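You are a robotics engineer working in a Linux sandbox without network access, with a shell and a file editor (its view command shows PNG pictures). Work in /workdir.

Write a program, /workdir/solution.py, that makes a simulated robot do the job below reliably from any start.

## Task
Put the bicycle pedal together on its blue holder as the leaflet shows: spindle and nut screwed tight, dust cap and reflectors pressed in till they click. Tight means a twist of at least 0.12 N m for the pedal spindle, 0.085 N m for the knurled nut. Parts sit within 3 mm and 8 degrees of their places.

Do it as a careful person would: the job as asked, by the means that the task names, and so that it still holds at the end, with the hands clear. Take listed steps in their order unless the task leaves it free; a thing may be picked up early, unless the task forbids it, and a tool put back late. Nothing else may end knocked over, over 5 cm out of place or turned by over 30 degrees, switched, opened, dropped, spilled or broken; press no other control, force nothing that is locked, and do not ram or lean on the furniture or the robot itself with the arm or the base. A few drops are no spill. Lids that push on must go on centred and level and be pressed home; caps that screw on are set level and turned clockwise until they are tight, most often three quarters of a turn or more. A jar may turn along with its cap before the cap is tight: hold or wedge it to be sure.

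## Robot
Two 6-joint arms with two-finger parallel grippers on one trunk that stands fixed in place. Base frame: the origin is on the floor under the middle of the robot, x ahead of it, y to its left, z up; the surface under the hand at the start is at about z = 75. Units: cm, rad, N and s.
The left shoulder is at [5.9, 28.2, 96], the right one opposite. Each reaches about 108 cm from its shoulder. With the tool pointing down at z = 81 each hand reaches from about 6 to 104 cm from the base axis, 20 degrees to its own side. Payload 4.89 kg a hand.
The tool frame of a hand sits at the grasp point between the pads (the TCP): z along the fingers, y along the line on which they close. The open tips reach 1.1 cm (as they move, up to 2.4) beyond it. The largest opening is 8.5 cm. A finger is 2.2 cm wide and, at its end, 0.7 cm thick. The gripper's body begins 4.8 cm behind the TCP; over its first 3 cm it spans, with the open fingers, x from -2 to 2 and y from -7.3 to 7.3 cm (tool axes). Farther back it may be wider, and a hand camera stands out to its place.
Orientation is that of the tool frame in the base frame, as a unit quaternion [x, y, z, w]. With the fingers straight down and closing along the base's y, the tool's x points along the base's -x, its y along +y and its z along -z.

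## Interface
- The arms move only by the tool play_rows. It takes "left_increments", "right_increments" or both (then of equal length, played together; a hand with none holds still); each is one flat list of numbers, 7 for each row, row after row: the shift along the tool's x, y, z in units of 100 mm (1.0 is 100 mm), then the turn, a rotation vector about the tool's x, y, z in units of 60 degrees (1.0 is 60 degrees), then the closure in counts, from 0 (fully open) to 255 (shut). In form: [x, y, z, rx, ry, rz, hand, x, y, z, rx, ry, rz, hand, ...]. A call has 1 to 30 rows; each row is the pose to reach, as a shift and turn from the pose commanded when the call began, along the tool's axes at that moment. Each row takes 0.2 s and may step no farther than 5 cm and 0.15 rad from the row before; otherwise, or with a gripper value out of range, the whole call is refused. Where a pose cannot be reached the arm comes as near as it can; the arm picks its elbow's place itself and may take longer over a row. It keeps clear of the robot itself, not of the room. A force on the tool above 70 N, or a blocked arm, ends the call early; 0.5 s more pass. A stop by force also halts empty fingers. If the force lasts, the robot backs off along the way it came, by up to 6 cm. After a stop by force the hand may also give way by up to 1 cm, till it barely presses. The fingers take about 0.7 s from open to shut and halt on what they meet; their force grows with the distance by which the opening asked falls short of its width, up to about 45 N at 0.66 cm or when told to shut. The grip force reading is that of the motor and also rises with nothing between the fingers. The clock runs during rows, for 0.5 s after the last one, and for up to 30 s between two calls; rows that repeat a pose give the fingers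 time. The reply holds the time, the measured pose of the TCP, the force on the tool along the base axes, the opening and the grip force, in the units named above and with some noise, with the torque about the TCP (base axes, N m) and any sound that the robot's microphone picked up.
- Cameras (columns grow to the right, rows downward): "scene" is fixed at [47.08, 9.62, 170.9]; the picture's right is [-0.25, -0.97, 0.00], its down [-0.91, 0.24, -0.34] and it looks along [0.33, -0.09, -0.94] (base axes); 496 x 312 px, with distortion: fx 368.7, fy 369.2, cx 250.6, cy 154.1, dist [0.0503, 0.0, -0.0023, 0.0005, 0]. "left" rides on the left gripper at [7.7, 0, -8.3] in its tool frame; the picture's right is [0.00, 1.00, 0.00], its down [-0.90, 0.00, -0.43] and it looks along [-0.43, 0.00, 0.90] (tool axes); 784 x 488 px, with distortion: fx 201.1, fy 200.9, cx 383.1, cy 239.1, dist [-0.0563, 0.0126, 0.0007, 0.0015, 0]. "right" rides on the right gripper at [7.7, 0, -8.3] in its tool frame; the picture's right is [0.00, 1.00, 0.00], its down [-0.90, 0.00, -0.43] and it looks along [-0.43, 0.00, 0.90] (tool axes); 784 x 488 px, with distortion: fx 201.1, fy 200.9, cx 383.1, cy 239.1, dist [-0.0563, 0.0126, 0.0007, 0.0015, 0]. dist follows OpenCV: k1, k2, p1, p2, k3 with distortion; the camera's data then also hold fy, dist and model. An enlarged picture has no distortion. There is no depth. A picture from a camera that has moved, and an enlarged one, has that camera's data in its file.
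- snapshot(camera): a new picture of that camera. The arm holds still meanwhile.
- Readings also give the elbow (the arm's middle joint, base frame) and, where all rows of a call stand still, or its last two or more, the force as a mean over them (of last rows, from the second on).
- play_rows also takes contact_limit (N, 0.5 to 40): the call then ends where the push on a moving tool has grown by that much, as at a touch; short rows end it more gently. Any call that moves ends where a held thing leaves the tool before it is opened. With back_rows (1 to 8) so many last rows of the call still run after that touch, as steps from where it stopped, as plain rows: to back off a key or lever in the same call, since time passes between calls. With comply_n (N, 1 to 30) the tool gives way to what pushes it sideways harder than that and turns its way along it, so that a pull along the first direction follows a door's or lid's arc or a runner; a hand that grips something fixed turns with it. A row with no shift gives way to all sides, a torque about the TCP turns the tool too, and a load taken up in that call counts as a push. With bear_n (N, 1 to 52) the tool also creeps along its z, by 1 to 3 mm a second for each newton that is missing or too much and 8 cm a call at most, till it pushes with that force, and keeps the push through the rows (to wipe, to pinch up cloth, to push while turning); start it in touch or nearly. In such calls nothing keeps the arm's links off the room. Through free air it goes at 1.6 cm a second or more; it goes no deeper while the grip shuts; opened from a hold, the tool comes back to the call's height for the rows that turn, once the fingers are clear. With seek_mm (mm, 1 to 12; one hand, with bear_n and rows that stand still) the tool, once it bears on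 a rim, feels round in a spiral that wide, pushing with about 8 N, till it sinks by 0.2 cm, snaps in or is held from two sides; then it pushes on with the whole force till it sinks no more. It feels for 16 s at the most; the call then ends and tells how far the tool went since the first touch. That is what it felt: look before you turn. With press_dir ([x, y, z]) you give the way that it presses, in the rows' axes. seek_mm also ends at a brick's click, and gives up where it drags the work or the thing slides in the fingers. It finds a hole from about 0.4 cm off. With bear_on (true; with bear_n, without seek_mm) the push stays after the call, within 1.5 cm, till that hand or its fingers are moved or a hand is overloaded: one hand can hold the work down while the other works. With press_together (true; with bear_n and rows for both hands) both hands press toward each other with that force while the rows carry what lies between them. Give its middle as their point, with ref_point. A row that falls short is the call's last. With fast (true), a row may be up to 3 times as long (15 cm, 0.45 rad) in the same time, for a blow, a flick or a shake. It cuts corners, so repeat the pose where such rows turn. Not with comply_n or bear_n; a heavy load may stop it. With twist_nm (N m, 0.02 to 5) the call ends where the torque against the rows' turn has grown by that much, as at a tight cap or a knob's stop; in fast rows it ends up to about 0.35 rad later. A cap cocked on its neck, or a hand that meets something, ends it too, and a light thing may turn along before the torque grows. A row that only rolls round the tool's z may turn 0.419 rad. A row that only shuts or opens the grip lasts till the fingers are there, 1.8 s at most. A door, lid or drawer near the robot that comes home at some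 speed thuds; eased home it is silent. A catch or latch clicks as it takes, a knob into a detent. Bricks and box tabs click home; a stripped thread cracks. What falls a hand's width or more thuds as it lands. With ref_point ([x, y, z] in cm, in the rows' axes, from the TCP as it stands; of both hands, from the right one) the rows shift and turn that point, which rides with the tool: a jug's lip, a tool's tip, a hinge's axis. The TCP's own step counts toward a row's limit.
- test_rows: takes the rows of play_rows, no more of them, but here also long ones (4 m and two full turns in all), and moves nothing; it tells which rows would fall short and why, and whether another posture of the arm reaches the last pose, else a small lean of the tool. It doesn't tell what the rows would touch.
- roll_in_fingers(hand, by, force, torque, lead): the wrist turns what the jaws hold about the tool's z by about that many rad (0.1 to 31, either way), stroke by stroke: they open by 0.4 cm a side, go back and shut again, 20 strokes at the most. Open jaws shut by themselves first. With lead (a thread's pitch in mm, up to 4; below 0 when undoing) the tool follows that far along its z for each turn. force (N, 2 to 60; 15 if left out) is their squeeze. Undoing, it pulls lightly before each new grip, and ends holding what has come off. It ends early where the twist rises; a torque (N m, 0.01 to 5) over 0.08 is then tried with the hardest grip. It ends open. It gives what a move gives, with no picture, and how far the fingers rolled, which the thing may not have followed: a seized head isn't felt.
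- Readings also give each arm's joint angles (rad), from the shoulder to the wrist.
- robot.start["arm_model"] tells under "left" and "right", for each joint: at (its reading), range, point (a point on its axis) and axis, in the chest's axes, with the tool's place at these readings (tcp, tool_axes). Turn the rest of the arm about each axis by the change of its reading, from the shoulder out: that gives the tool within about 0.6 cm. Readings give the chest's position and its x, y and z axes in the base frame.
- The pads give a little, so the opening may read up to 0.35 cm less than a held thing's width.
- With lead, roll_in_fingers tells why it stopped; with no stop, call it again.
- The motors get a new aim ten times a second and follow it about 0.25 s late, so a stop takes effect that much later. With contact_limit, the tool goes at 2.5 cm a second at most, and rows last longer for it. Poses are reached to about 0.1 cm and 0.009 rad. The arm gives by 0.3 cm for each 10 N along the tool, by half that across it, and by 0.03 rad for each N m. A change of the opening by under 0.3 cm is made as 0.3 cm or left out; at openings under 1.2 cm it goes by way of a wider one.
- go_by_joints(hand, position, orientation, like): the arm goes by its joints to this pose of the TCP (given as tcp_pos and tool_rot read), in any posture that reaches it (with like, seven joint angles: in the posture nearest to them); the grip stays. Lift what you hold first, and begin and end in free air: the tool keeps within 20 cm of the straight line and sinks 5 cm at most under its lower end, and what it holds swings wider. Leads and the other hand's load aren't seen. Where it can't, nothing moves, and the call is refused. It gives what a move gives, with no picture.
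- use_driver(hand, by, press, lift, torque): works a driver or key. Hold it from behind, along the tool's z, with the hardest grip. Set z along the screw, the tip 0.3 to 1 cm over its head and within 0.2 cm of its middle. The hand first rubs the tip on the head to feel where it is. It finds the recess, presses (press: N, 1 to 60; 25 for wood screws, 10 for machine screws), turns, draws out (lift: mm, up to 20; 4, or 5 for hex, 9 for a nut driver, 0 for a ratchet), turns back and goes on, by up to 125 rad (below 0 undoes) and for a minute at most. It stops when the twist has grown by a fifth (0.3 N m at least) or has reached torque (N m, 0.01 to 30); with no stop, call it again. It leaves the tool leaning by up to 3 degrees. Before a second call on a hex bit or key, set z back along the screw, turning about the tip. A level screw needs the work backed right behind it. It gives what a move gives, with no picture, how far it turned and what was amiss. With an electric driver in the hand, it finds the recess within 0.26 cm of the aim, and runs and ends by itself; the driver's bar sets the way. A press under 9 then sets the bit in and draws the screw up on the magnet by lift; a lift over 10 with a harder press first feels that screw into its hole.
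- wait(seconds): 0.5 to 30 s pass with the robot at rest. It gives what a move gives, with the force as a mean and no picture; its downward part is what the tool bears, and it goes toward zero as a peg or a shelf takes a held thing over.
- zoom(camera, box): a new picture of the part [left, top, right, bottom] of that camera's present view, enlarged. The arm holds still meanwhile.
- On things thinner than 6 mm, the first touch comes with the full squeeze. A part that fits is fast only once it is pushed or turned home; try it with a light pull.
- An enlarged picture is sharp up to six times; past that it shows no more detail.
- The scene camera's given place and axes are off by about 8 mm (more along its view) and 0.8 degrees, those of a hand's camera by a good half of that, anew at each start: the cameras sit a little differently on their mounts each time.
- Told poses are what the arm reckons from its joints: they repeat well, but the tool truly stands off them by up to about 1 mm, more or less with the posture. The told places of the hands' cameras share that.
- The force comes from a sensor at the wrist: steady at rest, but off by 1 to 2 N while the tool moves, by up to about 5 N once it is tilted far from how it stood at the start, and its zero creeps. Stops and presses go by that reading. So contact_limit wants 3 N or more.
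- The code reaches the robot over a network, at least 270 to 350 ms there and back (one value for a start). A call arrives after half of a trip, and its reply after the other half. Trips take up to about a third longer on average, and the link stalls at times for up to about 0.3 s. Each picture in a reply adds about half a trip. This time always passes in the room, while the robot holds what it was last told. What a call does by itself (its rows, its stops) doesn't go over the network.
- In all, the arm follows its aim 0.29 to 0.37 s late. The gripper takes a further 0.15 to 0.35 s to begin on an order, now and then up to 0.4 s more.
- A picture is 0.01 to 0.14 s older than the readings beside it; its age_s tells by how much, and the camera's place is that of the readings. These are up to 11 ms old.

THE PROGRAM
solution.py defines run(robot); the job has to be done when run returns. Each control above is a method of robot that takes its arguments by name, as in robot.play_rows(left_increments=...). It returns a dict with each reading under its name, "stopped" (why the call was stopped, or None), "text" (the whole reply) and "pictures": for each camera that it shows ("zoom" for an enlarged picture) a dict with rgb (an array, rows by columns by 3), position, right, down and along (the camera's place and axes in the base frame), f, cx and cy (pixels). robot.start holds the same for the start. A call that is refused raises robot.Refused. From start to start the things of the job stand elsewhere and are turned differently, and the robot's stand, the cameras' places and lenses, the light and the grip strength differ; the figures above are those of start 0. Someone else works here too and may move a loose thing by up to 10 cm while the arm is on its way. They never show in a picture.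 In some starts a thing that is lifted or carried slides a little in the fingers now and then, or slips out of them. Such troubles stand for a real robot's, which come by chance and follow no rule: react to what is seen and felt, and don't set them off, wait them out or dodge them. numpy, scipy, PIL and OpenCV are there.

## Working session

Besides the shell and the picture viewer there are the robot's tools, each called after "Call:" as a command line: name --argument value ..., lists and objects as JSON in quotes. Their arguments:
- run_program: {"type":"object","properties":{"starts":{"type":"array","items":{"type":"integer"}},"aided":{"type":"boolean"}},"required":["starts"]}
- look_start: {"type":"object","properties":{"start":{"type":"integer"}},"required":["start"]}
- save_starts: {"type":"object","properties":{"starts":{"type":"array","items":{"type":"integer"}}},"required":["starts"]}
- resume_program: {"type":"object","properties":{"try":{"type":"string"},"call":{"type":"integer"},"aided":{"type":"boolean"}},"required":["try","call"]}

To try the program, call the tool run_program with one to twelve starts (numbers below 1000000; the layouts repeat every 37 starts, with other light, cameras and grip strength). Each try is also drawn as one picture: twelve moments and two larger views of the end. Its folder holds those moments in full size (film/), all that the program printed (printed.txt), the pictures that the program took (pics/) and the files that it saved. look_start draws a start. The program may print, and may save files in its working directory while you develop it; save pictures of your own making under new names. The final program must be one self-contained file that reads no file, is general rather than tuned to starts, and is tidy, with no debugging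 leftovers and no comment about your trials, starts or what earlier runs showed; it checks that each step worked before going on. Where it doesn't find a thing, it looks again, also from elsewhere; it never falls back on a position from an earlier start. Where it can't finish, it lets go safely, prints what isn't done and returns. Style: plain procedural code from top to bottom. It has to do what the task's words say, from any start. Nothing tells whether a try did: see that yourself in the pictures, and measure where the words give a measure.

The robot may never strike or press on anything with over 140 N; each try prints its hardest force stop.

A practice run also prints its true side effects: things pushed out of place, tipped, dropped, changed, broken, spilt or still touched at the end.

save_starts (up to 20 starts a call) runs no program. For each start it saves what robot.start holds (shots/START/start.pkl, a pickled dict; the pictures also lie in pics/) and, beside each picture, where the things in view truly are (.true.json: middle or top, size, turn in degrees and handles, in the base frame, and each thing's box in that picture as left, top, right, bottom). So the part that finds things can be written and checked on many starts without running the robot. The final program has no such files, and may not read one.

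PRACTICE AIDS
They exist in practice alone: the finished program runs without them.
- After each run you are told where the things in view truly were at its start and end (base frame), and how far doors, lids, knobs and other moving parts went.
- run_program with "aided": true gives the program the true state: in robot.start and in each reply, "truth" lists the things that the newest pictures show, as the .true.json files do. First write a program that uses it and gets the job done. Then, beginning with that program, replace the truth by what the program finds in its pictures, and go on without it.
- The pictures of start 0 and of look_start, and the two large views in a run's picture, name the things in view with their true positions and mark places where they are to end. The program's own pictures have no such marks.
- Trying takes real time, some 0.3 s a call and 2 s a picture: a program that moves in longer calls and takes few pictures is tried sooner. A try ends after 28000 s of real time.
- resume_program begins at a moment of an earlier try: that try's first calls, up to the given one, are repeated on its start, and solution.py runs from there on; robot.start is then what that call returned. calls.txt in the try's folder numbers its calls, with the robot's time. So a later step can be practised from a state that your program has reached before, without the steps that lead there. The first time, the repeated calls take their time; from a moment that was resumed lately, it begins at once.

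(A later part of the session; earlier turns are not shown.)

```bash
cd /workdir; cat src/f_steps.py
```

```text
# ---------------------------------------------------------------- fetching

# Without its peg inside, the rubber seal only stays round if the jaws stop at this gap.
SOFT_GAP = 1.9


def holds(hand, width):
    return -0.4 < opening(hand) - width < 0.25


def held_width():
    return gripped(S['held'][1], S['held'][3])[1]


def forget(name):
    """Takes a part off the map of the board; the stand that it rested on stays."""
    p, Q = S['loose'].pop(name)
    if stand_of(name, p, Q):
        S['stands'][name] = stand_of(name, p, Q), p, Q
    S['last seen'][name] = p


def doubt(name):
    """Notes that a part was not as it seemed; True if that has happened on the same spot before."""
    p, Q = S['loose'][name]
    middle = p + Q[:, 2] * height(name) / 2
    S['mistakes'].append((name, middle))
    return any(other == name and np.linalg.norm(spot - middle) < 0.7 for other, spot in S['mistakes'][:-1])


def still_there(hand, name, reach):
    """Looks at a loose part again and keeps what was seen; False if it is gone or has shifted.

    A part that has been found twice on the same spot is there, even if it shows badly from this side.
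    """
    p, Q = before = S['loose'].pop(name)
    seen = sight(hand, name, before, reach)
    S['loose'][name] = seen or before
    if seen is None:
        if not doubt(name):
            forget(name)
        return name in S['loose']
    turned = abs(heading(seen[1] @ Q[0]))
    return np.abs((seen[0] - p) / [0.8, 0.8, 0.3]).max() < 1 and (turned < 12 or name == 'spindle')


def drag(name):
    """Draws a part that no hand can grip where it lies into the open, under the fingertips."""
    plan = plan_drag(name)
    note('DRAG', name, plan)  #DEV
    doubt(name)
    if plan is not None:
        hand, point, way, az, tilt = plan
        spot = tip_spot(0, tilt)
        if stand_over(hand, point, az, tilt, spot, 0, height(name) / 2 + 2):
            go(hand, point - 0.5 * UP, az, tilt, spot, step=0.4, contact_limit=4)
            shift(hand, way, step=0.25, bear_n=4, press_dir=downward(hand), contact_limit=20)
    forget(name)


def pick_up(name):
    """Takes a part into a hand; True if it is then ready to be brought to its place."""
    if name not in S['loose']:
        search(name)
    plan = plan_carry(name)
    note('plan', name, plan and plan[:2] + plan[3:], S['loose'][name][0])  #DEV
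    if plan is None:
        drag(name)
        return False
    hand, direct, (p, Q), up, az, tilt, spot, gap = plan
    S['loose'][name] = p, Q

    def point():
        return S['loose'][name][0] + S['loose'][name][1][:, 2] * up

    above = (hull(SHAPE[kind(name)]) @ Q[2]).max() - Q[2, 2] * up + 2.5
    arrived = stand_over(hand, point(), az, tilt, spot, gap, above)
    if arrived:
        if not still_there(hand, name, 1.2):
            return False
        if name != 'spindle' or Q[2, 2] < 0.999:
            az += heading(S['loose'][name][1] @ Q[0])
        go(hand, point() + UP * (above - 1.0), az, tilt, spot)
        arrived = come_down(hand, point(), az, tilt, spot)
        if not still_there(hand, name, 0.4):
            S['failed'].append((az, tilt))
            return False
    if not (arrived and come_down(hand, point(), az, tilt, spot)):
        S['failed'].append((az, tilt))
        return False
    if spot[2] > 2.1:
        shift(hand, -0.4 * UP, step=0.1, contact_limit=4)
    jaws(hand, SOFT_GAP if name == 'seal' and not stand_of(name, *S['loose'][name]) else 0)
    tcp, R = pose(hand)
    axes, width = gripped(name, R.T @ S['loose'][name][1])
    foot = R.T @ (point() - tcp) * [1, 0, 1] - axes[:, 2] * up
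    forget(name)
    if not holds(hand, width):
        S['failed'].append((az, tilt))
        jaws(hand, gap)
        return False
    S['held'], S['failed'], S['top end'] = (hand, name, foot, axes), [], {}
    if not direct:
        put_down()
    return direct


def come_down(hand, point, az, tilt, spot):
    """Brings a spot of the tool gently to a point; True if it is there or nearly."""
    def off():
        return np.linalg.norm(point - pose(hand)[0] - pose(hand)[1] @ spot)

    if off() > 0.2:
        go(hand, point, az, tilt, spot, step=0.5, contact_limit=6)
    return off() < 0.3


def mark_released():
    """Notes where the part has left the hand."""
    S['last seen'][S['held'][1]] = in_hand()[0][1]
    S['held'] = None


def lost():
    """True if the held part has slipped out of the hand."""
    hand = S['held'][0]
    if not holds(hand, held_width()):
        jaws(hand, 0)
    if not holds(hand, held_width()):
        note('LOST', S['held'][1])  #DEV
        mark_released()
    return S['held'] is None


def let_go():
    """Opens the jaws; a hand that leans far draws back the way its fingers point."""
    hand, gap = S['held'][0], held_width() + 0.8
    mark_released()
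    jaws(hand, gap)
    if abs(angles(hand)[1]) > 35:
        shift(hand, -3.5 * pose(hand)[1][:, 2], step=1.0)


def put_down():
    """Sets the held part on a free place of the board."""
    hand, name = S['held'][:2]
    plan = plan_stopover(hand, S['held'][1:], held_width() + 0.8)
    note('PUT DOWN', name, plan)  #DEV
    if plan is not None:
        tcp, az, tilt = plan
        if travel(hand, tcp, az, tilt) and go(hand, tcp + 1.5 * UP, az, tilt, step=2.0):
            go(hand, tcp - 2 * UP, az, tilt, step=0.3, contact_limit=4)
    if lost():
        return
    if plan is None or np.linalg.norm(pose(hand)[0] - plan[0] + UP) > 2.5:
        raise Trouble(f'the {name} cannot be set down')
    let_go()


def line_up(hand, name, entry, again):
    """Holds the part upright just above the height where it meets the tower; gives (az, tilt) or None."""
    for _ in range(3):
        cost, az, tilt = arrival(hand, S['held'][1:], held_width() + 0.6, tower_relief(name))
        if not np.isfinite(cost):
            return None
        point = np.r_[goal_of(name)[0][:2], S['holder'][0][2] + entry + 1.0]
        arrived = travel(hand, point - tool_axes(az, tilt) @ S['held'][2], az, tilt)
        if lost():
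            return None
        if arrived:
            sight_held(again)
            sight_tower(hand)
            foot, axes = S['held'][2:]
            p, Q = goal_of(name)
            askew = wrap(heading(Q[:, 0]) - heading(tool_axes(az, tilt) @ axes[:, 0]), 180)
            if kind(name) in ('body', 'reflector') and abs(askew) < 8:
                az += askew
            go(hand, np.r_[p[:2], S['holder'][0][2] + entry + 0.4], az, tilt, foot, step=1.0)
            return None if lost() else (az, tilt)
    return None


def foot_height():
    """Height of the held part's foot above the holder's foot."""
    return in_hand()[0][1][2] - S['holder'][0][2]


def lower(hand, name, stance, enough, force):
    """Lowers the held part till its foot is below the height that is enough; on a rim it feels for the way in."""
    low = S['holder'][0][2] + let_go_height(name, stance[1]) - 0.3
    enough = max(enough, let_go_height(name, stance[1]) + 0.3)
    for feel in (False, True, True, True):
        if feel:
            bear(hand, 8, rows=2, seek_mm=3)
        else:
            go(hand, np.r_[goal_of(name)[0][:2], low], *stance, S['held'][2], step=0.4, contact_limit=force)
        if lost():
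            return False
        note('set', name, feel, 'foot', round(foot_height(), 2), 'enough', enough, S['reply'][hand + '_force'])  #DEV
        if foot_height() < enough:
            return foot_height() > SEAT[kind(name)] - 1
    return False


def mount(name, entry, enough, force, twist=False):
    """Fetches a part and leaves it on the tower; with twist it gets a sixth of a turn clockwise under a push."""
    for _ in range(16):
        if not pick_up(name):
            continue
        hand, axes = S['held'][0], goal_of(name)[1]
        for again in (False, True):
            stance = S['held'] and line_up(hand, name, entry, again)
            if stance and lower(hand, name, stance, enough, force):
                if twist:
                    push = 0.45 * S['reply'][hand + '_grasp_force'] if 'bearing' in name else 4
                    bear(hand, push, rows=4)
                    turn(hand, goal_of(name)[0], -55, step=4, bear_n=push)
                    note('twisted in', name, round(foot_height(), 2))  #DEV
                if name == 'body':
                    axes = spin(heading(in_hand()[0][2][:, 0]))
                let_go()
        if S['held'] is not None:
            put_down()
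        elif np.linalg.norm((S['last seen'][name] - goal_of(name)[0])[:2]) < 1.5 and on_tower(name, axes):
            return
    raise Trouble(f'the {name} would not go onto its place')


def mark_home(name):
    offset, axes = S['fitted'][name]
    S['fitted'][name] = np.r_[offset[:2], SEAT[kind(name)]], axes


# ---------------------------------------------------------------- pressing and screwing

def press(name, forces, gap=0.0, tilts=TILTS, azimuths=AZIMUTHS, aside=0.0):
    """Presses on a fitted part with the fingertips, harder and harder unless it clicks; True if it is then down."""
    def spot(tilt):
        return tip_spot(gap, tilt)

    def top():
        p, Q = placed(name)
        return p + UP * height(name) + aside * Q[:, 0]

    home = S['holder'][0][2] + SEAT[kind(name)] + height(name)
    beside = [n for n in S['fitted'] if n != 'cap' or name == 'cap']
    stance = best_stance(np.r_[top()[:2], home], spot, gap, tilts, azimuths, beside)
    if stance is None:
        raise Trouble(f'no hand can press on the {name}')
    hand, az, tilt = stance
    other = hand != S['busy']
    stand_over(hand, top(), az, tilt, spot(tilt), gap, 3.0 if gap == 0 else SPINDLE_TOP - SEAT[name] + 1.0)
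    if other:
        sight_tower(hand)
    go(hand, top() + UP * 0.8, az, tilt, spot(tilt), step=0.5, contact_limit=8)
    go(hand, np.r_[top()[:2], home - 0.5], az, tilt, spot(tilt), step=0.4, contact_limit=5)
    for force in forces:
        if not S['clicked']:
            bear(hand, force)
            note('press', name, force, round((pose(hand)[0] + pose(hand)[1] @ spot(tilt))[2] - home, 2))  #DEV
    proud = (pose(hand)[0] + pose(hand)[1] @ spot(tilt))[2] - home
    note('pressed', name, stance, round(proud, 2), S['clicked'])  #DEV
    rise(hand, pose(hand)[0][2] + 1.5)
    if -0.45 < proud < 0.3:
        mark_home(name)
    return -0.45 < proud < 0.3


def screw_down(name, grip, spot, gap):
    """Takes a part at a height above its seat and turns it, stroke by stroke, till it resists; gives the hand and sweep."""
    def point():
        return goal_of(name)[0] + UP * grip

    plan = plan_strokes(point(), spot, gap, TILTS[:8], list(S['fitted']))
    note('strokes', name, plan)  #DEV
    if plan is None:
        raise Trouble(f'no hand can turn the {name}')
    hand, tilt, first, last = plan
    stand_over(hand, point(), first, tilt, spot(tilt), gap, 4.5)
    sight_tower(hand)
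    go(hand, point(), first, tilt, spot(tilt), step=0.5, contact_limit=8)
    turns, balks = 0.0, 0
    while balks < 2 and turns < 7:
        swing_back(hand, point(), first, tilt, spot(tilt))
        jaws(hand, 0)
        if not holds(hand, WIDTH[name]):
            jaws(hand, gap)
            return None
        stopped = turn(hand, point(), last - first, PITCH, twist_nm=0.08)['stopped']
        made = wrap(first - angles(hand)[0] - 120) + 120
        turns += made / 360
        note('stroke', name, round(turns, 2), stopped and stopped[:60])  #DEV
        jaws(hand, gap)
        balks = balks + 1 if made < 30 else 0
        if stopped and turns > 5:
            break
    mark_home(name)
    return plan


def swing_back(hand, point, az, tilt, spot):
    """Turns the open jaws back around what stands between them."""
    if az - angles(hand)[0] > 10:
        turn(hand, point, az - angles(hand)[0])
    tcp, R = pose(hand)
    if np.linalg.norm(tcp + R @ spot - point) > 0.08:
        go(hand, point, az, tilt, spot, step=1.0)


def tighten(hand, centre, last, aim, step):
    """Shuts the jaws and turns clockwise, at most to the heading last; True once the twist reaches the aim."""
    gap = S['gap'][hand]
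    zero = 0.0
    for _ in range(3):
        play(hand, [(np.zeros(3), np.zeros(3))] * 2)
        zero += twist_on(hand, centre) / 3
    jaws(hand, 0)
    twist = 0.0
    while twist < aim and angles(hand)[0] - 5 > last:
        turn(hand, centre, -step if twist > 0.08 else -5)
        twist = twist_on(hand, centre) - zero
        note('twist', round(angles(hand)[0]), round(twist, 3), opening(hand))  #DEV
    jaws(hand, gap)
    return twist >= aim


def fit_spindle():
    def shaft_spot(tilt):
        return np.array([0, 0, 1.2])

    def hex_spot(tilt):
        return np.array([0.7, 0, tip_reach(2.0) - 0.35])

    mount('spindle', BOSS_TOP, BOSS_TOP - 0.15, 5, twist=True)
    screw_down('spindle', 9.3, shaft_spot, 2.0)
    for _ in range(6):
        centre = S['holder'][0] + UP * (BOSS_TOP + 0.7)
        plan = plan_strokes(centre, hex_spot, 3.2, (30, 35), ['spindle'])
        note('hex', plan)  #DEV
        if plan is None:
            break
        hand, tilt, first, last = plan
        stand_over(hand, centre, first - 30, tilt, hex_spot(tilt), 3.2, 3.0)
        sight_tower(hand)
        if not sight_hexagon(hand):
            continue
        p, Q = placed('spindle')
        if p[2] - S['holder'][0][2] > SEAT['spindle'] + 0.2:
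            screw_down('spindle', 9.3, shaft_spot, 2.0)
            continue
        centre = np.r_[p[:2], centre[2]]
        az = first - (first - heading(Q[:, 0])) % 60
        go(hand, centre + UP * 1.5, az, tilt, hex_spot(tilt))
        go(hand, centre, az, tilt, hex_spot(tilt), step=0.4, contact_limit=8)
        if tighten(hand, centre, max(last, az - 70), 0.27, 2):
            return mark_home('spindle')
    raise Trouble('the spindle is not tight')


def fit_bearing(name, rest, least_tilt):
    mount(name, SPINDLE_TOP, rest, 8, twist=True)
    if not any(press(name, (22, 32, 42, 50), 1.05, [t for t in TILTS if t >= least_tilt]) for _ in range(3)):
        raise Trouble(f'the {name} does not go home')


def fit_loosely(name):
    mount(name, SPINDLE_TOP, SEAT[name] + 0.35, 8)
    mark_home(name)


def fit_seal():
    mount('seal', SPINDLE_TOP, SEAT['seal'] + 0.35, 8)
    hangs = S['fitted']['seal'][0][2] > SEAT['seal'] + 0.45
    if hangs and not any(press('seal', (10,), gap, TILTS[6:]) for gap in (1.5, 1.05, 1.5, 1.05, 1.5)):
        raise Trouble('the seal does not go down the spindle')
    mark_home('seal')


def fit_nut():
    def spot(tilt):
        return np.array([0.6 * (tilt > 6), 0, 2.0])

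    mount('nut', SPINDLE_TOP, SPINDLE_TOP - 0.1, 5, twist=True)
    for aim in (0.14, 0.125, 0.11, 0.11):
        plan = screw_down('nut', 0.6, spot, 2.6)
        if plan is None:
            if not on_tower('nut', np.eye(3)):
                mount('nut', SPINDLE_TOP, SPINDLE_TOP - 0.1, 5, twist=True)
            continue
        hand, tilt, first, last = plan
        passes = 0
        for _ in range(4):
            if passes < 2:
                centre = placed('nut')[0] + UP * 0.6
                swing_back(hand, centre, first, tilt, spot(tilt))
                passes += tighten(hand, centre, max(last, first - 70), aim, 4)
        if passes == 2 and press('nut', (), 1.05):
            return
    raise Trouble('the nut is not tight')


def square_body():
    """The body spins freely on its bearings: turns it to lie along the holder."""
    for _ in range(3):
        if not view_tower():
            continue
        p, Q = placed('body')
        error = wrap(heading(goal_of('body')[1][:, 0]) - heading(Q[:, 0]), 180)
        note('body yaw error', round(error, 1))  #DEV
        if abs(error) < 3:
            return
        turn_body(p + UP * 4.9, heading(Q[:, 0]), error)
    raise Trouble('the body does not lie along the holder')


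def turn_body(hub, yaw, error):
    spot = np.array([0, 0, 1.8])
    for share in (1.0, 0.5, 0.25):
        best = None
        for tilt in TILTS:
            for az in wrap(yaw + np.array([0, 180, 15, -15, 165, 195, 30, -30, 150, 210])):
                for hand in SIDE:
                    ends = [(a, tool_axes(a, tilt)) for a in (az, az + share * error)]
                    if best is None and all(abs(a) < 150 and slack(hand, hub - R @ spot + UP * 5, R) > 0.3 for a, R in ends):
                        best = hand, az, tilt
        if best is not None:
            hand, az, tilt = best
            stand_over(hand, hub, az, tilt, spot, 4.0, 4.5)
            if go(hand, hub, az, tilt, spot, step=0.5, contact_limit=6):
                jaws(hand, 0)
                turn(hand, hub, share * error)
                jaws(hand, 4.0)
            return


def fit_cap():
    mount('cap', SPINDLE_TOP, SEAT['cap'] + 0.5, 8)
    if not any(press('cap', (20, 30, 40, 50)) and S['clicked'] for _ in range(3)):
        raise Trouble('the dust cap does not click in')


def fit_reflector(name):
    """A reflector's ends look alike, but it clicks in only one way up."""
    for _ in range(7):
        if name not in S['fitted']:
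            mount(name, 11.1, 9.0, 5)
        azimuths = wrap(heading(placed(name)[1][:, 1]) + np.array([0, 180]))
        press(name, (15, 25, 35, 50), azimuths=azimuths[np.abs(azimuths) < 150], aside=0.4 * S['slots'][0])
        if S['clicked']:
            mark_home(name)
            S['slots'].pop(0)
            return
        turn_over(name)
    raise Trouble('a reflector does not click in')


def turn_over(name):
    """Draws a reflector out of its slot by its free corner and lays it down, to be taken by the other end."""
    def corner():
        p, Q = placed(name)
        return p + Q @ [0.1 * S['slots'][0], 0, height(name) - 0.45]

    gap, spot = 2.0, np.array([0, 0, tip_reach(2.0)])
    inward = heading(placed(name)[1][:, 0] * -S['slots'][0])
    stances = (best_stance(corner(), lambda tilt: spot, gap, [tilt], [az], ['body', name])
               for az, tilt in ((inward, 50), (wrap(inward + 180), -50), (inward, 45), (wrap(inward + 180), -45)))
    stance = next(filter(None, stances), None)
    note('TURN OVER', name, stance)  #DEV
    if stance is None:
        return
    hand, az, tilt = stance
    stand_over(hand, corner(), az, tilt, spot, gap, 3.0)
    sight_tower(hand)
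    go(hand, corner(), az, tilt, spot + [0, 0, 0.6], step=0.5, contact_limit=4)
    go(hand, corner(), az, tilt, spot - [0, 0, 0.2], step=0.1, contact_limit=3)
    jaws(hand, 0)
    (tcp, R), (p, Q) = pose(hand), end_for_end(name, *placed(name))
    axes, width = gripped(name, R.T @ Q)
    if not (holds(hand, width) and shift(hand, 4.5 * UP, step=0.3, contact_limit=6)):
        jaws(hand, gap + 0.6)
        return
    del S['fitted'][name]
    S['held'] = hand, name, R.T @ (p - tcp), axes
    put_down()
    S['top end'][name] = pose(hand)[1] @ axes[:, 2]


# ---------------------------------------------------------------- the job

def run(robot):
    S.update(robot=robot, reply=robot.start, gap={'left': 8.5, 'right': 8.5}, stands={}, loose={}, fitted={},
             hulls={}, busy='left', held=None, slots=[-1, 1], holder=None, board={}, mistakes=[], failed=[], tint={},
             mount={hand: np.zeros(6) for hand in SIDE})
    S.update({'last seen': {}, 'top end': {}, 'clicked': False})
    begin_log()  #DEV
    steps = [('finding the parts', survey),
             ('spindle', fit_spindle),
             ('seal ring', fit_seal),
             ('large bearing', lambda: fit_bearing('large bearing', 6.3, 25)),
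             ('sleeve', lambda: fit_loosely('sleeve')),
             ('body', lambda: fit_loosely('body')),
             ('small bearing', lambda: fit_bearing('small bearing', SPINDLE_TOP - 0.06, 0)),
             ('nut', fit_nut),
             ('dust cap', fit_cap),
             ('body in line', square_body),
             ('first reflector', lambda: fit_reflector('reflector 1')),
             ('second reflector', lambda: fit_reflector('reflector 2')),
             ('last check of the body', square_body)]
    steps = D.get('steps', list)(steps)  #DEV
    try:
        while steps:
            note_step(steps[0][0])  #DEV
            S['clicked'] = False
            steps[0][1]()
            steps.pop(0)
            note_truth()  #DEV
        print('The pedal is assembled.')
    except (Trouble, robot.Refused) as reason:
        print(f'Stopped: {reason}. Not done: {", ".join(name for name, _ in steps)}.')
        note('STOPPED', reason)  #DEV
        note_truth()  #DEV
    try:
        if S['held'] is not None:
            put_down()
        for hand in sorted(SIDE, key=lambda hand: hand != S['busy']):
            park(hand)
    except (Trouble, robot.Refused) as reason:
        print(f'The hands are not clear: {reason}.')
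```

```bash
cd /workdir; cat src/c_vision.py; cat off.py; cat sub.py
```

```text
# ---------------------------------------------------------------- pictures

LENS = np.array([7.69, 0, -8.365])
LENS_AXES = np.array([[0, 1, 0], [-0.9026, 0, -0.4305], [-0.4305, 0, 0.9026]]).T
CHANNEL = {'blue': 0, 'red': 1, 'yellow': 2, 'orange': 2, 'black': 3, 'grey': 4, 'steel': 5, 'robot': 6}


def look(hand, point, radius):
    """An enlarged picture of what lies within a radius of a point."""
    p, R = pose(hand)
    x, y, depth = (point - p - R @ LENS) @ R @ LENS_AXES
    x, y = x / depth, y / depth
    square = min(x * x + y * y, 4.0)
    f = 201 * (1 - 0.0563 * square + 0.0126 * square ** 2)
    half = np.array([392, 244]) / np.clip(244 * depth / (201 * radius * np.hypot(1, y)), 1, 6)
    middle = np.clip([383 + f * x, 239 + f * y], half, [784, 488] - half)
    picture = call('zoom', camera=hand, box=[int(round(v)) for v in (*(middle - half), *(middle + half))])
    keep(hand, picture['pictures']['zoom'])  #DEV
    return view_of(hand, picture['pictures']['zoom'])


def view_of(hand, picture):
    """A picture with its camera, the gripper in it, and maps of how blue, red, yellow, dark and cool it is."""
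    if hand not in S['tint']:
        wood = np.median(picture['rgb'].reshape(-1, 3), axis=0) + 1
        S['tint'][hand] = np.clip([1.07, 1, 0.87] / (wood / wood[1]), 0.88, 1.12)
    rgb = cv2.GaussianBlur((picture['rgb'] * S['tint'][hand]).astype(np.float32), (0, 0), 0.8)
    r, g, b = rgb[..., 0], rgb[..., 1], rgb[..., 2]
    cool = (b - r) / (b + r + 12)
    hues = [(cool - 0.06) / 0.3, ((r - g) / (r + g + 12) - 0.2) / 0.3, (-cool - 0.22) / 0.28]
    maps = np.dstack([np.clip(m, 0, 1) for m in hues] + [-np.log(rgb.max(-1) + 12) / 0.55, np.minimum(cool, 0.15) / 0.12])
    return {'hand': hand, 'rgb': rgb, 'maps': maps, 'f': picture['f'], 'middle': np.array([picture['cx'], picture['cy']]),
            'told': (np.array(picture['position']), np.array([picture[k] for k in ('right', 'down', 'along')]).T),
            'gripper': (gripper_shape(max(opening(hand), 0))[:-1], *pose(hand))}


def camera_of(view, mount=None):
    mount = S['mount'][view['hand']] if mount is None else mount
    eye, axes = view['told']
    return eye + axes @ mount[:3], axes @ Rotation.from_rotvec(mount[3:]).as_matrix()


def project(view, points, mount=None):
    eye, axes = camera_of(view, mount)
    q = ((points - eye).reshape(-1, 3) @ axes).reshape(np.shape(points))
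    return view['f'] * q[..., :2] / np.maximum(q[..., 2:], 0.5) + view['middle']


def pixel_size(view, point):
    eye, axes = camera_of(view)
    return (point - eye) @ axes[:, 2] / view['f']


def inside(view, pixels, border=0):
    return ((pixels >= border) & (pixels < np.array(view['rgb'].shape[1::-1]) - 1 - border)).all(-1)


# ---------------------------------------------------------------- what a shape should look like

def circle_span(radius, origin, rays):
    a, b = (rays[:, :2] ** 2).sum(1) + 1e-12, rays[:, :2] @ origin[:2]
    square = b * b - a * (origin[:2] @ origin[:2] - radius ** 2)
    root = np.sqrt(np.maximum(square, 0))
    return np.where(square > 0, (-b - root) / a, np.inf), np.where(square > 0, (-b + root) / a, -np.inf)


def hit_distance(piece, origin, rays):
    """How far each ray goes till it meets the piece."""
    low, high = (np.array(piece['z'])[:, None] - origin[2]) / (rays[:, 2] + 1e-12)
    near, far = np.minimum(low, high), np.maximum(low, high)
    if 'radius' in piece:
        enter, leave = circle_span(piece['radius'], origin, rays)
        near, far = np.maximum(near, enter), np.minimum(far, leave)
        enter, leave = circle_span(piece['bore'], origin, rays)
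        near = np.where((enter < near) & (near < leave), leave, near)
    else:
        corners = piece['corners']
        outward = (np.roll(corners, -1, 0) - corners)[:, ::-1] * [1, -1]
        slope = rays[:, :2] @ outward.T + 1e-12
        crossing = ((corners - origin[:2]) * outward).sum(1) / slope
        near = np.maximum(near, np.where(slope < 0, crossing, -np.inf).max(1))
        far = np.minimum(far, np.where(slope > 0, crossing, np.inf).min(1))
    return np.where((0 < near) & (near < far), near, np.inf)


def edge_points(piece, eye, spacing):
    """Points along the edges of a piece, and along its outline as seen from the eye, with their directions."""
    z0, z1 = piece['z']
    lines, parts = [], []
    if 'radius' in piece:
        for radius in (piece['radius'], piece['bore']):
            around = polygon(1, max(12, int(2 * np.pi * radius / spacing)))
            for z in (z0, z1) if radius else ():
                parts.append(np.c_[radius * around, np.full(len(around), z), -around[:, 1], around[:, 0], 0 * around[:, 0]])
        if np.hypot(*eye[:2]) > piece['radius']:
            for side in (-1, 1):
                a = np.arctan2(eye[1], eye[0]) + side * np.arccos(piece['radius'] / np.hypot(*eye[:2]))
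                lines.append([[piece['radius'] * np.cos(a), piece['radius'] * np.sin(a), z] for z in (z0, z1)])
    else:
        for a, b in zip(piece['corners'], np.roll(piece['corners'], -1, 0)):
            lines += [[[*a, z0], [*a, z1]], [[*a, z0], [*b, z0]], [[*a, z1], [*b, z1]]]
    for a, b in np.array(lines):
        length = np.linalg.norm(b - a)
        count = int(round(length / spacing))
        shares = (np.arange(count) + 0.5) / max(count, 1)
        parts.append(np.c_[a + np.outer(shares, b - a), np.tile((b - a) / length, (count, 1))])
    return np.vstack(parts)


def outline(view, things, others, spacing, most=3000):
    """The visible edges of some things: points, normals in the picture, and the contrast expected at each."""
    eye, axes = camera_of(view)
    points, ways = [], []
    for shape, p, Q in things:
        local = np.vstack([edge_points(piece, (eye - p) @ Q, spacing) for piece in shape if 'blunt' not in piece])
        local = local[np.argsort(np.arange(len(local)) * 0.618034 % 1)[:most]]
        points.append(local[:, :3] @ Q.T + p)
        ways.append(local[:, 3:] @ Q.T)
    points, ways = np.vstack(points), np.vstack(ways)
    pixels = project(view, points)
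    normals = (project(view, points + 0.01 * ways) - pixels)[:, ::-1] * [1, -1]
    normals /= np.linalg.norm(normals, axis=1, keepdims=True) + 1e-12
    probes = np.vstack([pixels, pixels - normals, pixels + normals])
    rays = np.c_[(probes - view['middle']) / view['f'], np.ones(len(probes))] @ axes.T
    depth, channel = np.full(len(rays), np.inf), np.full(len(rays), CHANNEL['steel'])
    for shape, p, Q in things + others + [view['gripper']]:
        for piece in shape:
            distance = hit_distance(piece, (eye - p) @ Q, rays @ Q)
            channel[distance < depth] = CHANNEL[piece['colour']]
            depth = np.minimum(depth, distance)
    seen = inside(view, pixels, 4) & (depth[:len(points)] > (points - eye) @ axes[:, 2] - 0.03)
    _, before, after = channel.reshape(3, -1)
    sign = np.sign(after - before)
    channel = np.where(sign == 0, CHANNEL['black'], np.minimum(before, after))
    weight = np.where(sign == 0, np.array([0, 0.15, 0.15, 0.15, 0.3, 0.5, 0])[before], 1.0)
    seen &= (weight > 0) & ((channel < CHANNEL['black']) | (np.maximum(before, after) < CHANNEL['robot']))
    return {'points': points[seen], 'normals': normals[seen], 'channel': channel[seen], 'sign': sign[seen],
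            'weight': weight[seen]}


def blurred(view, blur):
    blur = max(1, int(round(blur)))
    if blur not in view:
        view[blur] = cv2.GaussianBlur(view['maps'], (0, 0), 0.6 * blur) if blur > 1 else view['maps']
    return view[blur], blur


def contrast(view, edges, pixels, blur):
    """How well the picture shows the expected contrast across each edge point at these pixels, from -1 to 1."""
    maps, blur = blurred(view, blur)
    sides = []
    for side in (-1, 1):
        spots = np.rint(pixels + side * (blur + 0.5) * edges['normals']).astype(int)
        sides.append(maps[np.clip(spots[..., 1], 0, maps.shape[0] - 1), np.clip(spots[..., 0], 0, maps.shape[1] - 1),
                          edges['channel']])
    step = sides[0] - sides[1]
    return np.clip(np.where(edges['sign'] == 0, np.abs(step), step * edges['sign']), -1, 1)


def agreement(view, edges, points, blur):
    """The mean contrast along the edges, were they at these points."""
    return contrast(view, edges, project(view, points), blur) @ edges['weight'] / (edges['weight'].sum() + 3)


def matches(view, edges, reach):
    """For each edge point the pixel on its normal where the picture's edge lies, and how clear that is."""
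    pixels = project(view, edges['points'])
    offsets = np.arange(-reach - 1.5, reach + 1.6, 0.5)
    spots = pixels + offsets[:, None, None] * edges['normals']
    values = map_coordinates(view['maps'], [spots[..., 1], spots[..., 0], np.broadcast_to(edges['channel'], spots.shape[:2])],
                             order=1, mode='nearest')
    step = values[:-6] - values[6:]
    step = np.where(edges['sign'] == 0, np.abs(step), step * edges['sign'])
    offsets = offsets[3:-3, None]
    peak = (step * (1 - 0.5 * (offsets / reach) ** 2)).argmax(0)
    near = np.maximum(step, 0) ** 3 * (np.abs(offsets - offsets[peak, 0]) <= 1.5)
    shift_by = (near * offsets).sum(0) / (near.sum(0) + 1e-9)
    clear = np.clip(2 * step[peak, np.arange(len(peak))] - 0.1, 0, 1) * edges['weight']
    return pixels + shift_by[:, None] * edges['normals'], clear


# ---------------------------------------------------------------- fitting shapes to pictures

def displace(points, pivot, frame, change):
    """Points moved by changes of (x, y, z in cm; turns about x, y, z in degrees) in a frame through a pivot."""
    change = np.atleast_2d(change)
    turns = Rotation.from_rotvec(np.radians(change[:, 3:]) @ frame.T).as_matrix()
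    return (points - pivot) @ turns.transpose(0, 2, 1) + (pivot + change[:, :3] @ frame.T)[:, None]


def fit(views, things, others, pivot, leeway, frame=np.eye(3), most=3000):
    """Moves things, as one and within a leeway, till their edges lie on those in the pictures.

    Gives their new places and a score from 0 (not there) to about 1.
    """
    leeway = np.array(leeway, float)
    free = leeway > 0
    pixel = np.mean([pixel_size(view, pivot) for view in views])
    size = max(np.linalg.norm(hull(shape) @ Q.T + p - pivot, axis=1).max() for shape, p, Q in things)
    unit = np.r_[np.full(3, pixel), np.full(3, np.degrees(pixel / size))]

    def apply(change):
        origin_and_axes = [displace(np.vstack([p, p + Q.T]), pivot, frame, change)[0] for _, p, Q in things]
        return [(thing[0], rows[0], (rows[1:] - rows[0]).T) for thing, rows in zip(things, origin_and_axes)]

    def outlines(spacing):
        each = [(view, outline(view, things, others, spacing, most)) for view in views]
        return [(view, edges) for view, edges in each if len(edges['points']) >= 12]

    span = leeway / unit
    while span.max() > 3:
        blur = 2.0
        while np.prod(2 * np.ceil(span / (1.5 * blur)) + 1) > 4000:
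            blur *= 1.2
        ticks = [np.linspace(-s, s, 2 * int(np.ceil(s / (1.5 * blur))) + 1) for s in span]
        changes = np.stack(np.meshgrid(*ticks), -1).reshape(-1, 6) * unit
        scores = sum(agreement(view, edges, displace(edges['points'], pivot, frame, changes), blur)
                     for view, edges in outlines(max(0.04 * size, 6 * pixel))) / len(views)
        best = changes[np.argmax(scores - 0.01 * ((changes[:, free] / leeway[free]) ** 2).sum(1))]
        things, pivot = apply(best), pivot + frame @ best[:3]
        span = np.minimum(span, min(2.5 * blur, 0.6 * span.max())) * (blur > 2)
    for reach in (4, 3, 2):
        rows = [np.zeros((0, 2 + free.sum()))]
        for view, edges in outlines(max(0.015 * size, 4 * pixel)):
            targets, clear = matches(view, edges, reach)
            moved_to = project(view, displace(edges['points'], pivot, frame, np.vstack([np.zeros(6), np.diag(unit)[free]])))
            rows.append(np.c_[clear, ((targets - moved_to[0]) * edges['normals']).sum(1),
                              ((moved_to[1:] - moved_to[0]) * edges['normals']).sum(2).T])
        rows = np.vstack(rows)
        clear, misses, slopes = rows[:, 0], rows[:, 1], rows[:, 2:]
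        amounts = np.zeros(free.sum())
        for _ in range(5):
            weights = clear / (1 + ((misses - slopes @ amounts) / (0.4 * reach)) ** 2)
            amounts = np.linalg.solve(slopes.T * weights @ slopes + 0.1 * np.eye(free.sum()), slopes.T * weights @ misses)
        change = amounts @ np.diag(unit)[free]
        things, pivot = apply(change), pivot + frame @ change[:3]
    scores = [agreement(view, edges, edges['points'], max(1, 0.03 / pixel))
              for view, edges in outlines(max(0.015 * size, 4 * pixel))]
    return [thing[1:] for thing in things], sum(scores) / max(len(scores), 0.67 * len(views))


def calibrate(hand, views):
    """Finds how the hand's camera really sits, and where the holder is, from views of the holder."""
    for leeway in ((2.2, 2.2, 2.0, 0, 0, 6), (0.2, 0.2, 0.2, 0, 0, 1), (0.05, 0.05, 0, 0, 0, 0)):
        p, Q = S['holder']
        pairs = []
        for view in views:
            (where,), score = fit([view], [(SHAPE['holder'], p, Q)], [], p + UP * 2, leeway)
            if score > 0.4:
                edges = outline(view, [(SHAPE['holder'], *where)], [], 0.15)
                targets, clear = matches(view, edges, 2)
                local = (edges['points'] - where[0]) @ where[1]
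                pairs.append((view, local, targets, edges['normals'] * (clear * (1 + (local[:, 2] > 3)))[:, None]))
        if len(pairs) < 4:
            return False

        def misses(x):
            each = [((project(view, local @ spin(x[9]).T + x[6:9], x[:6]) - targets) * normals).sum(1)
                    for view, local, targets, normals in pairs]
            return np.concatenate(each + [3 * x[:3], 200 * x[3:6]])

        x = least_squares(misses, np.r_[S['mount'][hand], p, heading(Q[:, 0])], loss='soft_l1', x_scale='jac').x
        S['mount'][hand], S['holder'], S['board'][hand] = x[:6], (x[6:9], spin(x[9])), x[8]
    note('calibrated', hand, len(pairs), x[:3], np.degrees(x[3:6]), x[6:], round(np.std(misses(x)), 2))  #DEV
    return True


# ---------------------------------------------------------------- picking parts out of pictures

# For each thing: the colour that gives it away, the height on its axis at which that shows,
# and the scores with which it is believed from afar, from close by and on its place.
MARK = {'holder': ('blue', 2.0, 0.45, 0.4, 0.4), 'seal': ('red', 0.3, 0.5, 0.38, 0.24),
        'large bearing': ('blue', 0.8, 0.27, 0.45, 0.35), 'reflector': ('orange', 3.0, 0.58, 0.36, 0.22),
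        'sleeve': ('yellow', 2.5, 0.5, 0.38, 0.19), 'small bearing': ('yellow', 0.8, 0.5, 0.45, 0.5),
        'cap': ('black', 1.0, 0.6, 0.5, 0.45), 'spindle': ('black', 1.8, 0.42, 0.29, 0.28),
        'body': ('black', 3.0, 0.38, 0.26, 0.25), 'nut': ('grey', 0.9, 0.33, 0.33, 0.25)}


def stain(view, colour):
    """Where a picture has this colour, from 0 to 1."""
    blue, red, yellow, dark, cool = view['maps'].transpose(2, 0, 1)
    r, g, _ = view['rgb'].transpose(2, 0, 1)
    if colour == 'black':
        return np.clip(dark - np.percentile(dark, 30) - 1, 0, 1) * (g - r < 0.09 * (g + r + 12)) * (blue < 0.5)
    if colour == 'grey':
        around = cv2.medianBlur(np.clip(40 * cool + 160, 0, 255).astype(np.uint8), 71) / 40 - 4
        return np.clip(1.5 * (cool - around) - 0.3, 0, 1) * (dark < np.percentile(dark, 30) + 1.2) * (blue < 0.5)
    if colour == 'orange':
        return yellow * (red < 0.8) * np.clip(0.5 + 4 * red, 0, 1)
    return {'blue': blue, 'red': red * (red > 0.7), 'yellow': yellow * (red < 0.8) * np.clip(1 - 2 * red, 0.5, 1)}[colour]


def silhouette(view, things, wanted):
    """The pixels of the wanted pieces of some things."""
    mask = np.zeros(view['rgb'].shape[:2], np.uint8)
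    for shape, p, Q in things:
        for piece in filter(wanted, shape):
            corners = project(view, piece['points'] @ Q.T + p)
            cv2.fillConvexPoly(mask, cv2.convexHull(np.rint(corners).astype(np.int32)), 1)
    return mask


def before_back_edge(points):
    """How far points lie before the board's back edge; the leaflet behind it shows pictures of the parts."""
    return BOARD[0] - (points - S['holder'][0]) @ S['holder'][1][:, 0]


def leads(view, name, middle, half):
    """The strongest patches of a thing's colour over a level field, where no known thing accounts for them."""
    colour, mark = MARK[kind(name)][:2]
    things = [thing for thing in scenery() if thing is not S['stands'].get(name)] + [view['gripper']]
    wider = np.ones((9, 9))
    known = silhouette(view, things, lambda piece: colour in ('black', 'grey') or CHANNEL[piece['colour']] == CHANNEL[colour])
    image = stain(view, colour) * (1 - cv2.dilate(known, wider))
    if name in S['last seen'] and colour in ('black', 'grey', 'blue'):
        plate = cv2.erode(silhouette(view, things, lambda piece: piece is PLATE), wider)
        upon = silhouette(view, things, lambda piece: piece['colour'] != 'blue' and piece['z'] != FENCE[0]['z'])
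        image = np.maximum(image, plate * (1 - cv2.dilate(upon, wider)) * np.clip(1 - 1.5 * view['maps'][..., 0], 0, 1))
    ticks = [np.arange(-h, h, CELL) for h in half[:2]]
    cells = np.stack(np.meshgrid(*ticks, [mark]), -1)[:, :, 0] @ middle[1].T + middle[0]
    strength = cv2.remap(image.astype(np.float32), project(view, cells).astype(np.float32), None, cv2.INTER_LINEAR)
    if S['holder']:
        strength *= before_back_edge(cells) > 0.3 + 0.9 * mark * (colour in ('black', 'grey'))
    size = {'holder': 3.0, 'body': 1.2, 'sleeve': 0.8, 'reflector': 0.8}.get(kind(name), 0.55) / CELL
    strength = cv2.GaussianBlur(strength, (0, 0), size)
    peaks = (strength == cv2.dilate(strength, np.ones((int(4 * size) | 1,) * 2))) & (strength > 0.06)
    peaks &= strength > (0.15 if name in S['last seen'] else 0.4) * (strength * peaks).max()
    return sorted(zip(strength[peaks], cells[peaks]), key=lambda lead: -lead[0])[:4]


def floor_under(hand, points):
    """Height of the table, the board or the holder's plate under some points."""
    p, Q = S['holder']
    out = np.abs((points - p) @ Q)[..., :2]
    on_plate = (out < PLATE['corners'].max(0) - 0.3).all(-1)
    return S['board'][hand] - BOARD[2] * (out > BOARD[:2] + 0.3).any(-1) + PLATE['z'][1] * on_plate


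def looks(name, Q):
    """The shape that a part shows. The nut's knurl mirrors the board, unless it is turned up to the light."""
    return [tube(0.82, 0.43, 0, height(name), 'grey')] if name == 'nut' and abs(Q[2, 2]) < 0.5 else SHAPE[kind(name)]


def in_line(view, name, sighted, z, axes):
    """The place of a part's mark, were it in line with a sighted point while the part's origin is at height z."""
    eye = camera_of(view)[0]
    return eye + (sighted - eye) * (z + axes[2, 2] * MARK[kind(name)][1] - eye[2]) / (sighted[2] - eye[2])


def size_up(view, name, sighted, z, axes, reach):
    """Fits a part that rests at a height with its mark in line with a sighted point; gives (score, place, axes)."""
    pivot = in_line(view, name, sighted, z, axes)
    p = pivot - axes[:, 2] * MARK[kind(name)][1]
    swing = 16 * (kind(name) in SYMMETRY or abs(axes[2, 2]) < 0.9)
    ((p, Q),), score = fit([view], [(looks(name, axes) + stand_of(name, p, axes), p, axes)], scenery(), pivot,
                           (reach, reach, 0, 0, 0, swing))
    ends = project(view, np.array([p, p + Q[:, 2] * height(name)]))
    return score * (0.5 + 0.5 * inside(view, ends, 8).mean()), p, Q


def standing_heights(name):
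    """How high above the board an undisturbed part may stand, each height with the trust in it."""
    return [(0, 1.0)] + [(-piece['z'][0], 1.12) for piece in STAND.get(kind(name), [])[:1]]


def hunt(views, name):
    """Looks for an upright part in some pictures of the board and maps it if it shows clearly."""
    found = [(0.0, None, None)]
    for view in views:
        for strength, sighted in leads(view, name, S['holder'], BOARD):
            for z, trust in standing_heights(name):
                for yaw in range(0, SYMMETRY.get(kind(name), 1), 30):
                    score, p, Q = size_up(view, name, sighted, S['board'][view['hand']] + z, spin(yaw),
                                          3.0 if height(name) > 4 else 1.0)
                    found.append((score * trust * (0.8 + 0.3 * strength), p, Q))
    score, p, Q = max(found, key=lambda option: option[0])
    note_hunt(name, found)  #DEV
    if score > MARK[kind(name)][2]:
        S['loose'][name] = p, Q


def attitudes(name):
    """Axes spread over all the ways in which a fallen part may stand, lean or lie."""
    k = kind(name)
    ways = [spin(yaw) * [1, s, s] for yaw in range(0, SYMMETRY.get(k, 1), 30) for s in (1, -1)[:1 + (k in ('body', 'cap'))]]
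    for lean in {'body': (30, 60, 90, 120), 'cap': (30, 60, 90, 120, 150)}.get(k, (30, 60, 90)):
        for yaw in range(0, 180 if lean == 90 and k not in ONE_WAY_UP else 360, 30):
            rolls = {'reflector': (0, 90), 'body': (90,), 'spindle': (30,)}.get(k, (0,))
            ways += [spin(yaw) @ spin(lean, (0, 1, 0)) @ spin(roll) for roll in rolls]
    return ways


def make_out(views, name, sighted):
    """Finds how a part lies near a sighted point, from views on several sides; gives (score, place, axes)."""
    hand = views[0]['hand']
    others = [thing for thing in scenery() if np.linalg.norm((thing[1] - sighted)[:2]) < 14]

    def trial(p, Q, pivot, leeway, frame, most):
        ((p, Q),), score = fit(views, [(looks(name, Q), p, Q)], others, pivot, leeway, frame, most)
        corners = hull(SHAPE[kind(name)]) @ Q.T + p
        gap = (corners[:, 2] - floor_under(hand, corners)).min()
        shown = np.mean([inside(view, project(view, corners)) for view in views])
        return score * shown * (1 - 0.6 * np.clip(-gap - 0.15, 0, 1) - 0.3 * np.clip(gap - 0.3, 0, 0.4)), p, Q

    def polish(p, Q, reach, swing, most):
        leeway = (reach, reach, reach, swing, swing, swing * (kind(name) in SYMMETRY))
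        return trial(p, Q, p + Q[:, 2] * height(name) / 2, leeway, Q, most)

    def slots_match(p, Q):
        """Only the slots tell the body's two ends apart."""
        slots = [piece if abs(piece['corners'][:, 0].mean()) > 4.2 else blunt(piece) for piece in SHAPE['body']]
        return fit(views, [(slots, p, Q)], others, p, (0.02, 0.02, 0.02, 0, 0, 0))[1]

    found, reach = [], 1.2 + 0.8 * (height(name) > 4) + 1.5 * (name == 'body')
    for floor in set(floor_under(hand, sighted + np.c_[2.5 * polygon(1, 8), np.zeros(8)])):
        for Q in attitudes(name):
            pivot = in_line(views[0], name, sighted, floor + 0.5 + depth_below(name, Q), Q)
            leeway = (reach, reach, 0.7, 0, 0, 16 * (kind(name) in SYMMETRY or abs(Q[2, 2]) < 0.9))
            found.append(trial(pivot - Q[:, 2] * MARK[kind(name)][1], Q, pivot, leeway, np.eye(3), 250))
    found.sort(key=lambda option: -option[0])
    _, p, Q = max((polish(p, Q, 0.4, 16, 400) for _, p, Q in found[:6]), key=lambda option: option[0])
    ends = [polish(p, Q, 0.15, 5, 3000), polish(*end_for_end(name, p, Q), 0.3, 5, 3000)]
    return max(ends, key=lambda end: end[0] + (slots_match(*end[1:]) if name == 'body' else 0))


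def settled(hand, name, p, Q):
    """The exact place of a part that was seen about standing or lying on a flat; None if it leans on something."""
    up = Q[2]
    if kind(name) in ('body', 'reflector') or abs(up[2]) > 0.7:
        ideal = np.sign(up) * (np.abs(up) == np.abs(up).max())
    else:
        ideal = np.r_[up[:2] / np.linalg.norm(up[:2]), -0.075 * (name == 'spindle')]
    roll_shows = 0.2 if kind(name) == 'reflector' and ideal[2] == 0 else 1
    if np.degrees(np.linalg.norm((ideal - up) * [roll_shows, roll_shows, 1])) > (5 if height(name) > 4 else 8):
        return None
    middle = p + Q[:, 2] * height(name) / 2
    Q = swung(Q @ ideal, UP) @ Q
    p = middle - Q[:, 2] * height(name) / 2
    z = floor_under(hand, middle) + depth_below(name, Q)
    return np.r_[p[:2], z if abs(z - p[2]) < 0.35 else p[2]], Q
# offline harness
import sys,glob,time,pickle
sys.path.insert(0,'/workdir')
from vw import load
from mont import mont
exec(''.join(open('/workdir/src/'+f).read() for f in ('a_base.py','b_plan.py','c_vision.py','d_move.py','e_sight.py','f_steps.py')))
np.set_printoptions(precision=2, suppress=True, linewidth=220)
NAMES={'seal ring':'seal','spacer sleeve':'sleeve','pedal body':'body','pedal spindle':'spindle','knurled nut':'nut','dust cap':'cap','pedal reflector':'reflector','pedal holder':'holder'}
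D={}
def note(*a): print(*a)
def index(run): return [(int(f.split('/')[-1][1:5]),f.split('/')[-1][6:-4]) for f in sorted(glob.glob(f'/workdir/runs/{run}/v*.pkl'))]
def enter(run,n,mount=None):
    d=load(run,n); S.update(d['state']); S.update(hulls={},mistakes=[]); S.setdefault('board',{'left':76.2,'right':76.2}); S['failed']=[]; S.setdefault('top end',{}); S['stands']=dict(enumerate(S['stands'])) if isinstance(S.get('stands'),list) else S.get('stands') or {}
    h=d['hand']; S['reply']={h+'_tcp_pos':d['pose'][0],h+'_tool_rot':Rotation.from_matrix(d['pose'][1]).as_quat(),h+'_grip_width':d['width']}
    if mount is not None: S['mount']=mount
    elif not S['mount']: S['mount']={'left':np.zeros(6),'right':np.zeros(6)}
    if 'tint' not in d['state'] and D.get('tintrun')!=run:
        D['tintrun']=run; S['tint']={}; S['last seen']={}
        for m,t in index(run)[:16]:
            if t=='overlook':
                e=load(run,m); wood=np.median(e['pic']['rgb'].reshape(-1,3),axis=0)+1
                S['tint'].setdefault(e['hand'],np.clip([1.07,1,0.87]/(wood/wood[1]),0.88,1.12))
    d['view']=view_of(h,d['pic']); return d
def truths(d,name): return [t for t in d['truth'] if NAMES.get(t['name'],t['name'])==kind(name)]
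def overlay(view,things,others=(),sc=1,label='',sp=None):
    im=cv2.resize((255*(view['rgb'][...,::-1]/255.)**0.8).astype(np.uint8),None,fx=sc,fy=sc,interpolation=cv2.INTER_CUBIC)
    if things:
        e=outline(view,things,list(others),sp or 6*pixel_size(view,things[0][1]))
        for (u,v),s in zip(project(view,e['points']),e['sign']): cv2.circle(im,(int(round((u+.5)*sc-.5)),int(round((v+.5)*sc-.5))),1,(255,0,255) if s else (0,255,0),-1)
    im=im[::-1,::-1].copy(); cv2.putText(im,label,(5,22),0,0.7,(255,255,0),2); return im
def cal(run,tag='cal'):
    out={}; M={'left':np.zeros(6),'right':np.zeros(6)}
    for h in SIDE:
        ds=[d for d in (enter(run,n,M) for n,t in index(run) if t in tag.split(',')) if d['hand']==h]
        S['holder']=ds[0]['state']['holder']; t0=time.time()
        ok=calibrate(h,[d['view'] for d in ds]); out[h]=(S['holder'],ds)
    return M,out
def note_hunt(name,found):
    for sc,p,Q in sorted(found[1:],key=lambda f:-f[0])[:2]: print('  hunt',name,round(sc,2),p-S['holder'][0],Q[2,2].round(1),round(heading(Q[:,0])))
def note_sight(*a): pass
def note_held(*a): print('held',a[:4])
def true_brief(*a): return ''
def brief(*a): return ''
def true_of(*a): return None
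def sub(f,a,b,n=1):
    s=open(f).read(); assert s.count(a)>=1,(f,a); assert n!=1 or s.count(a)==1,(f,a,s.count(a)); open(f,'w').write(s.replace(a,b))
A,B,C,M,E,F=['/workdir/src/'+x for x in ('a_base.py','b_plan.py','c_vision.py','d_move.py','e_sight.py','f_steps.py')]
```

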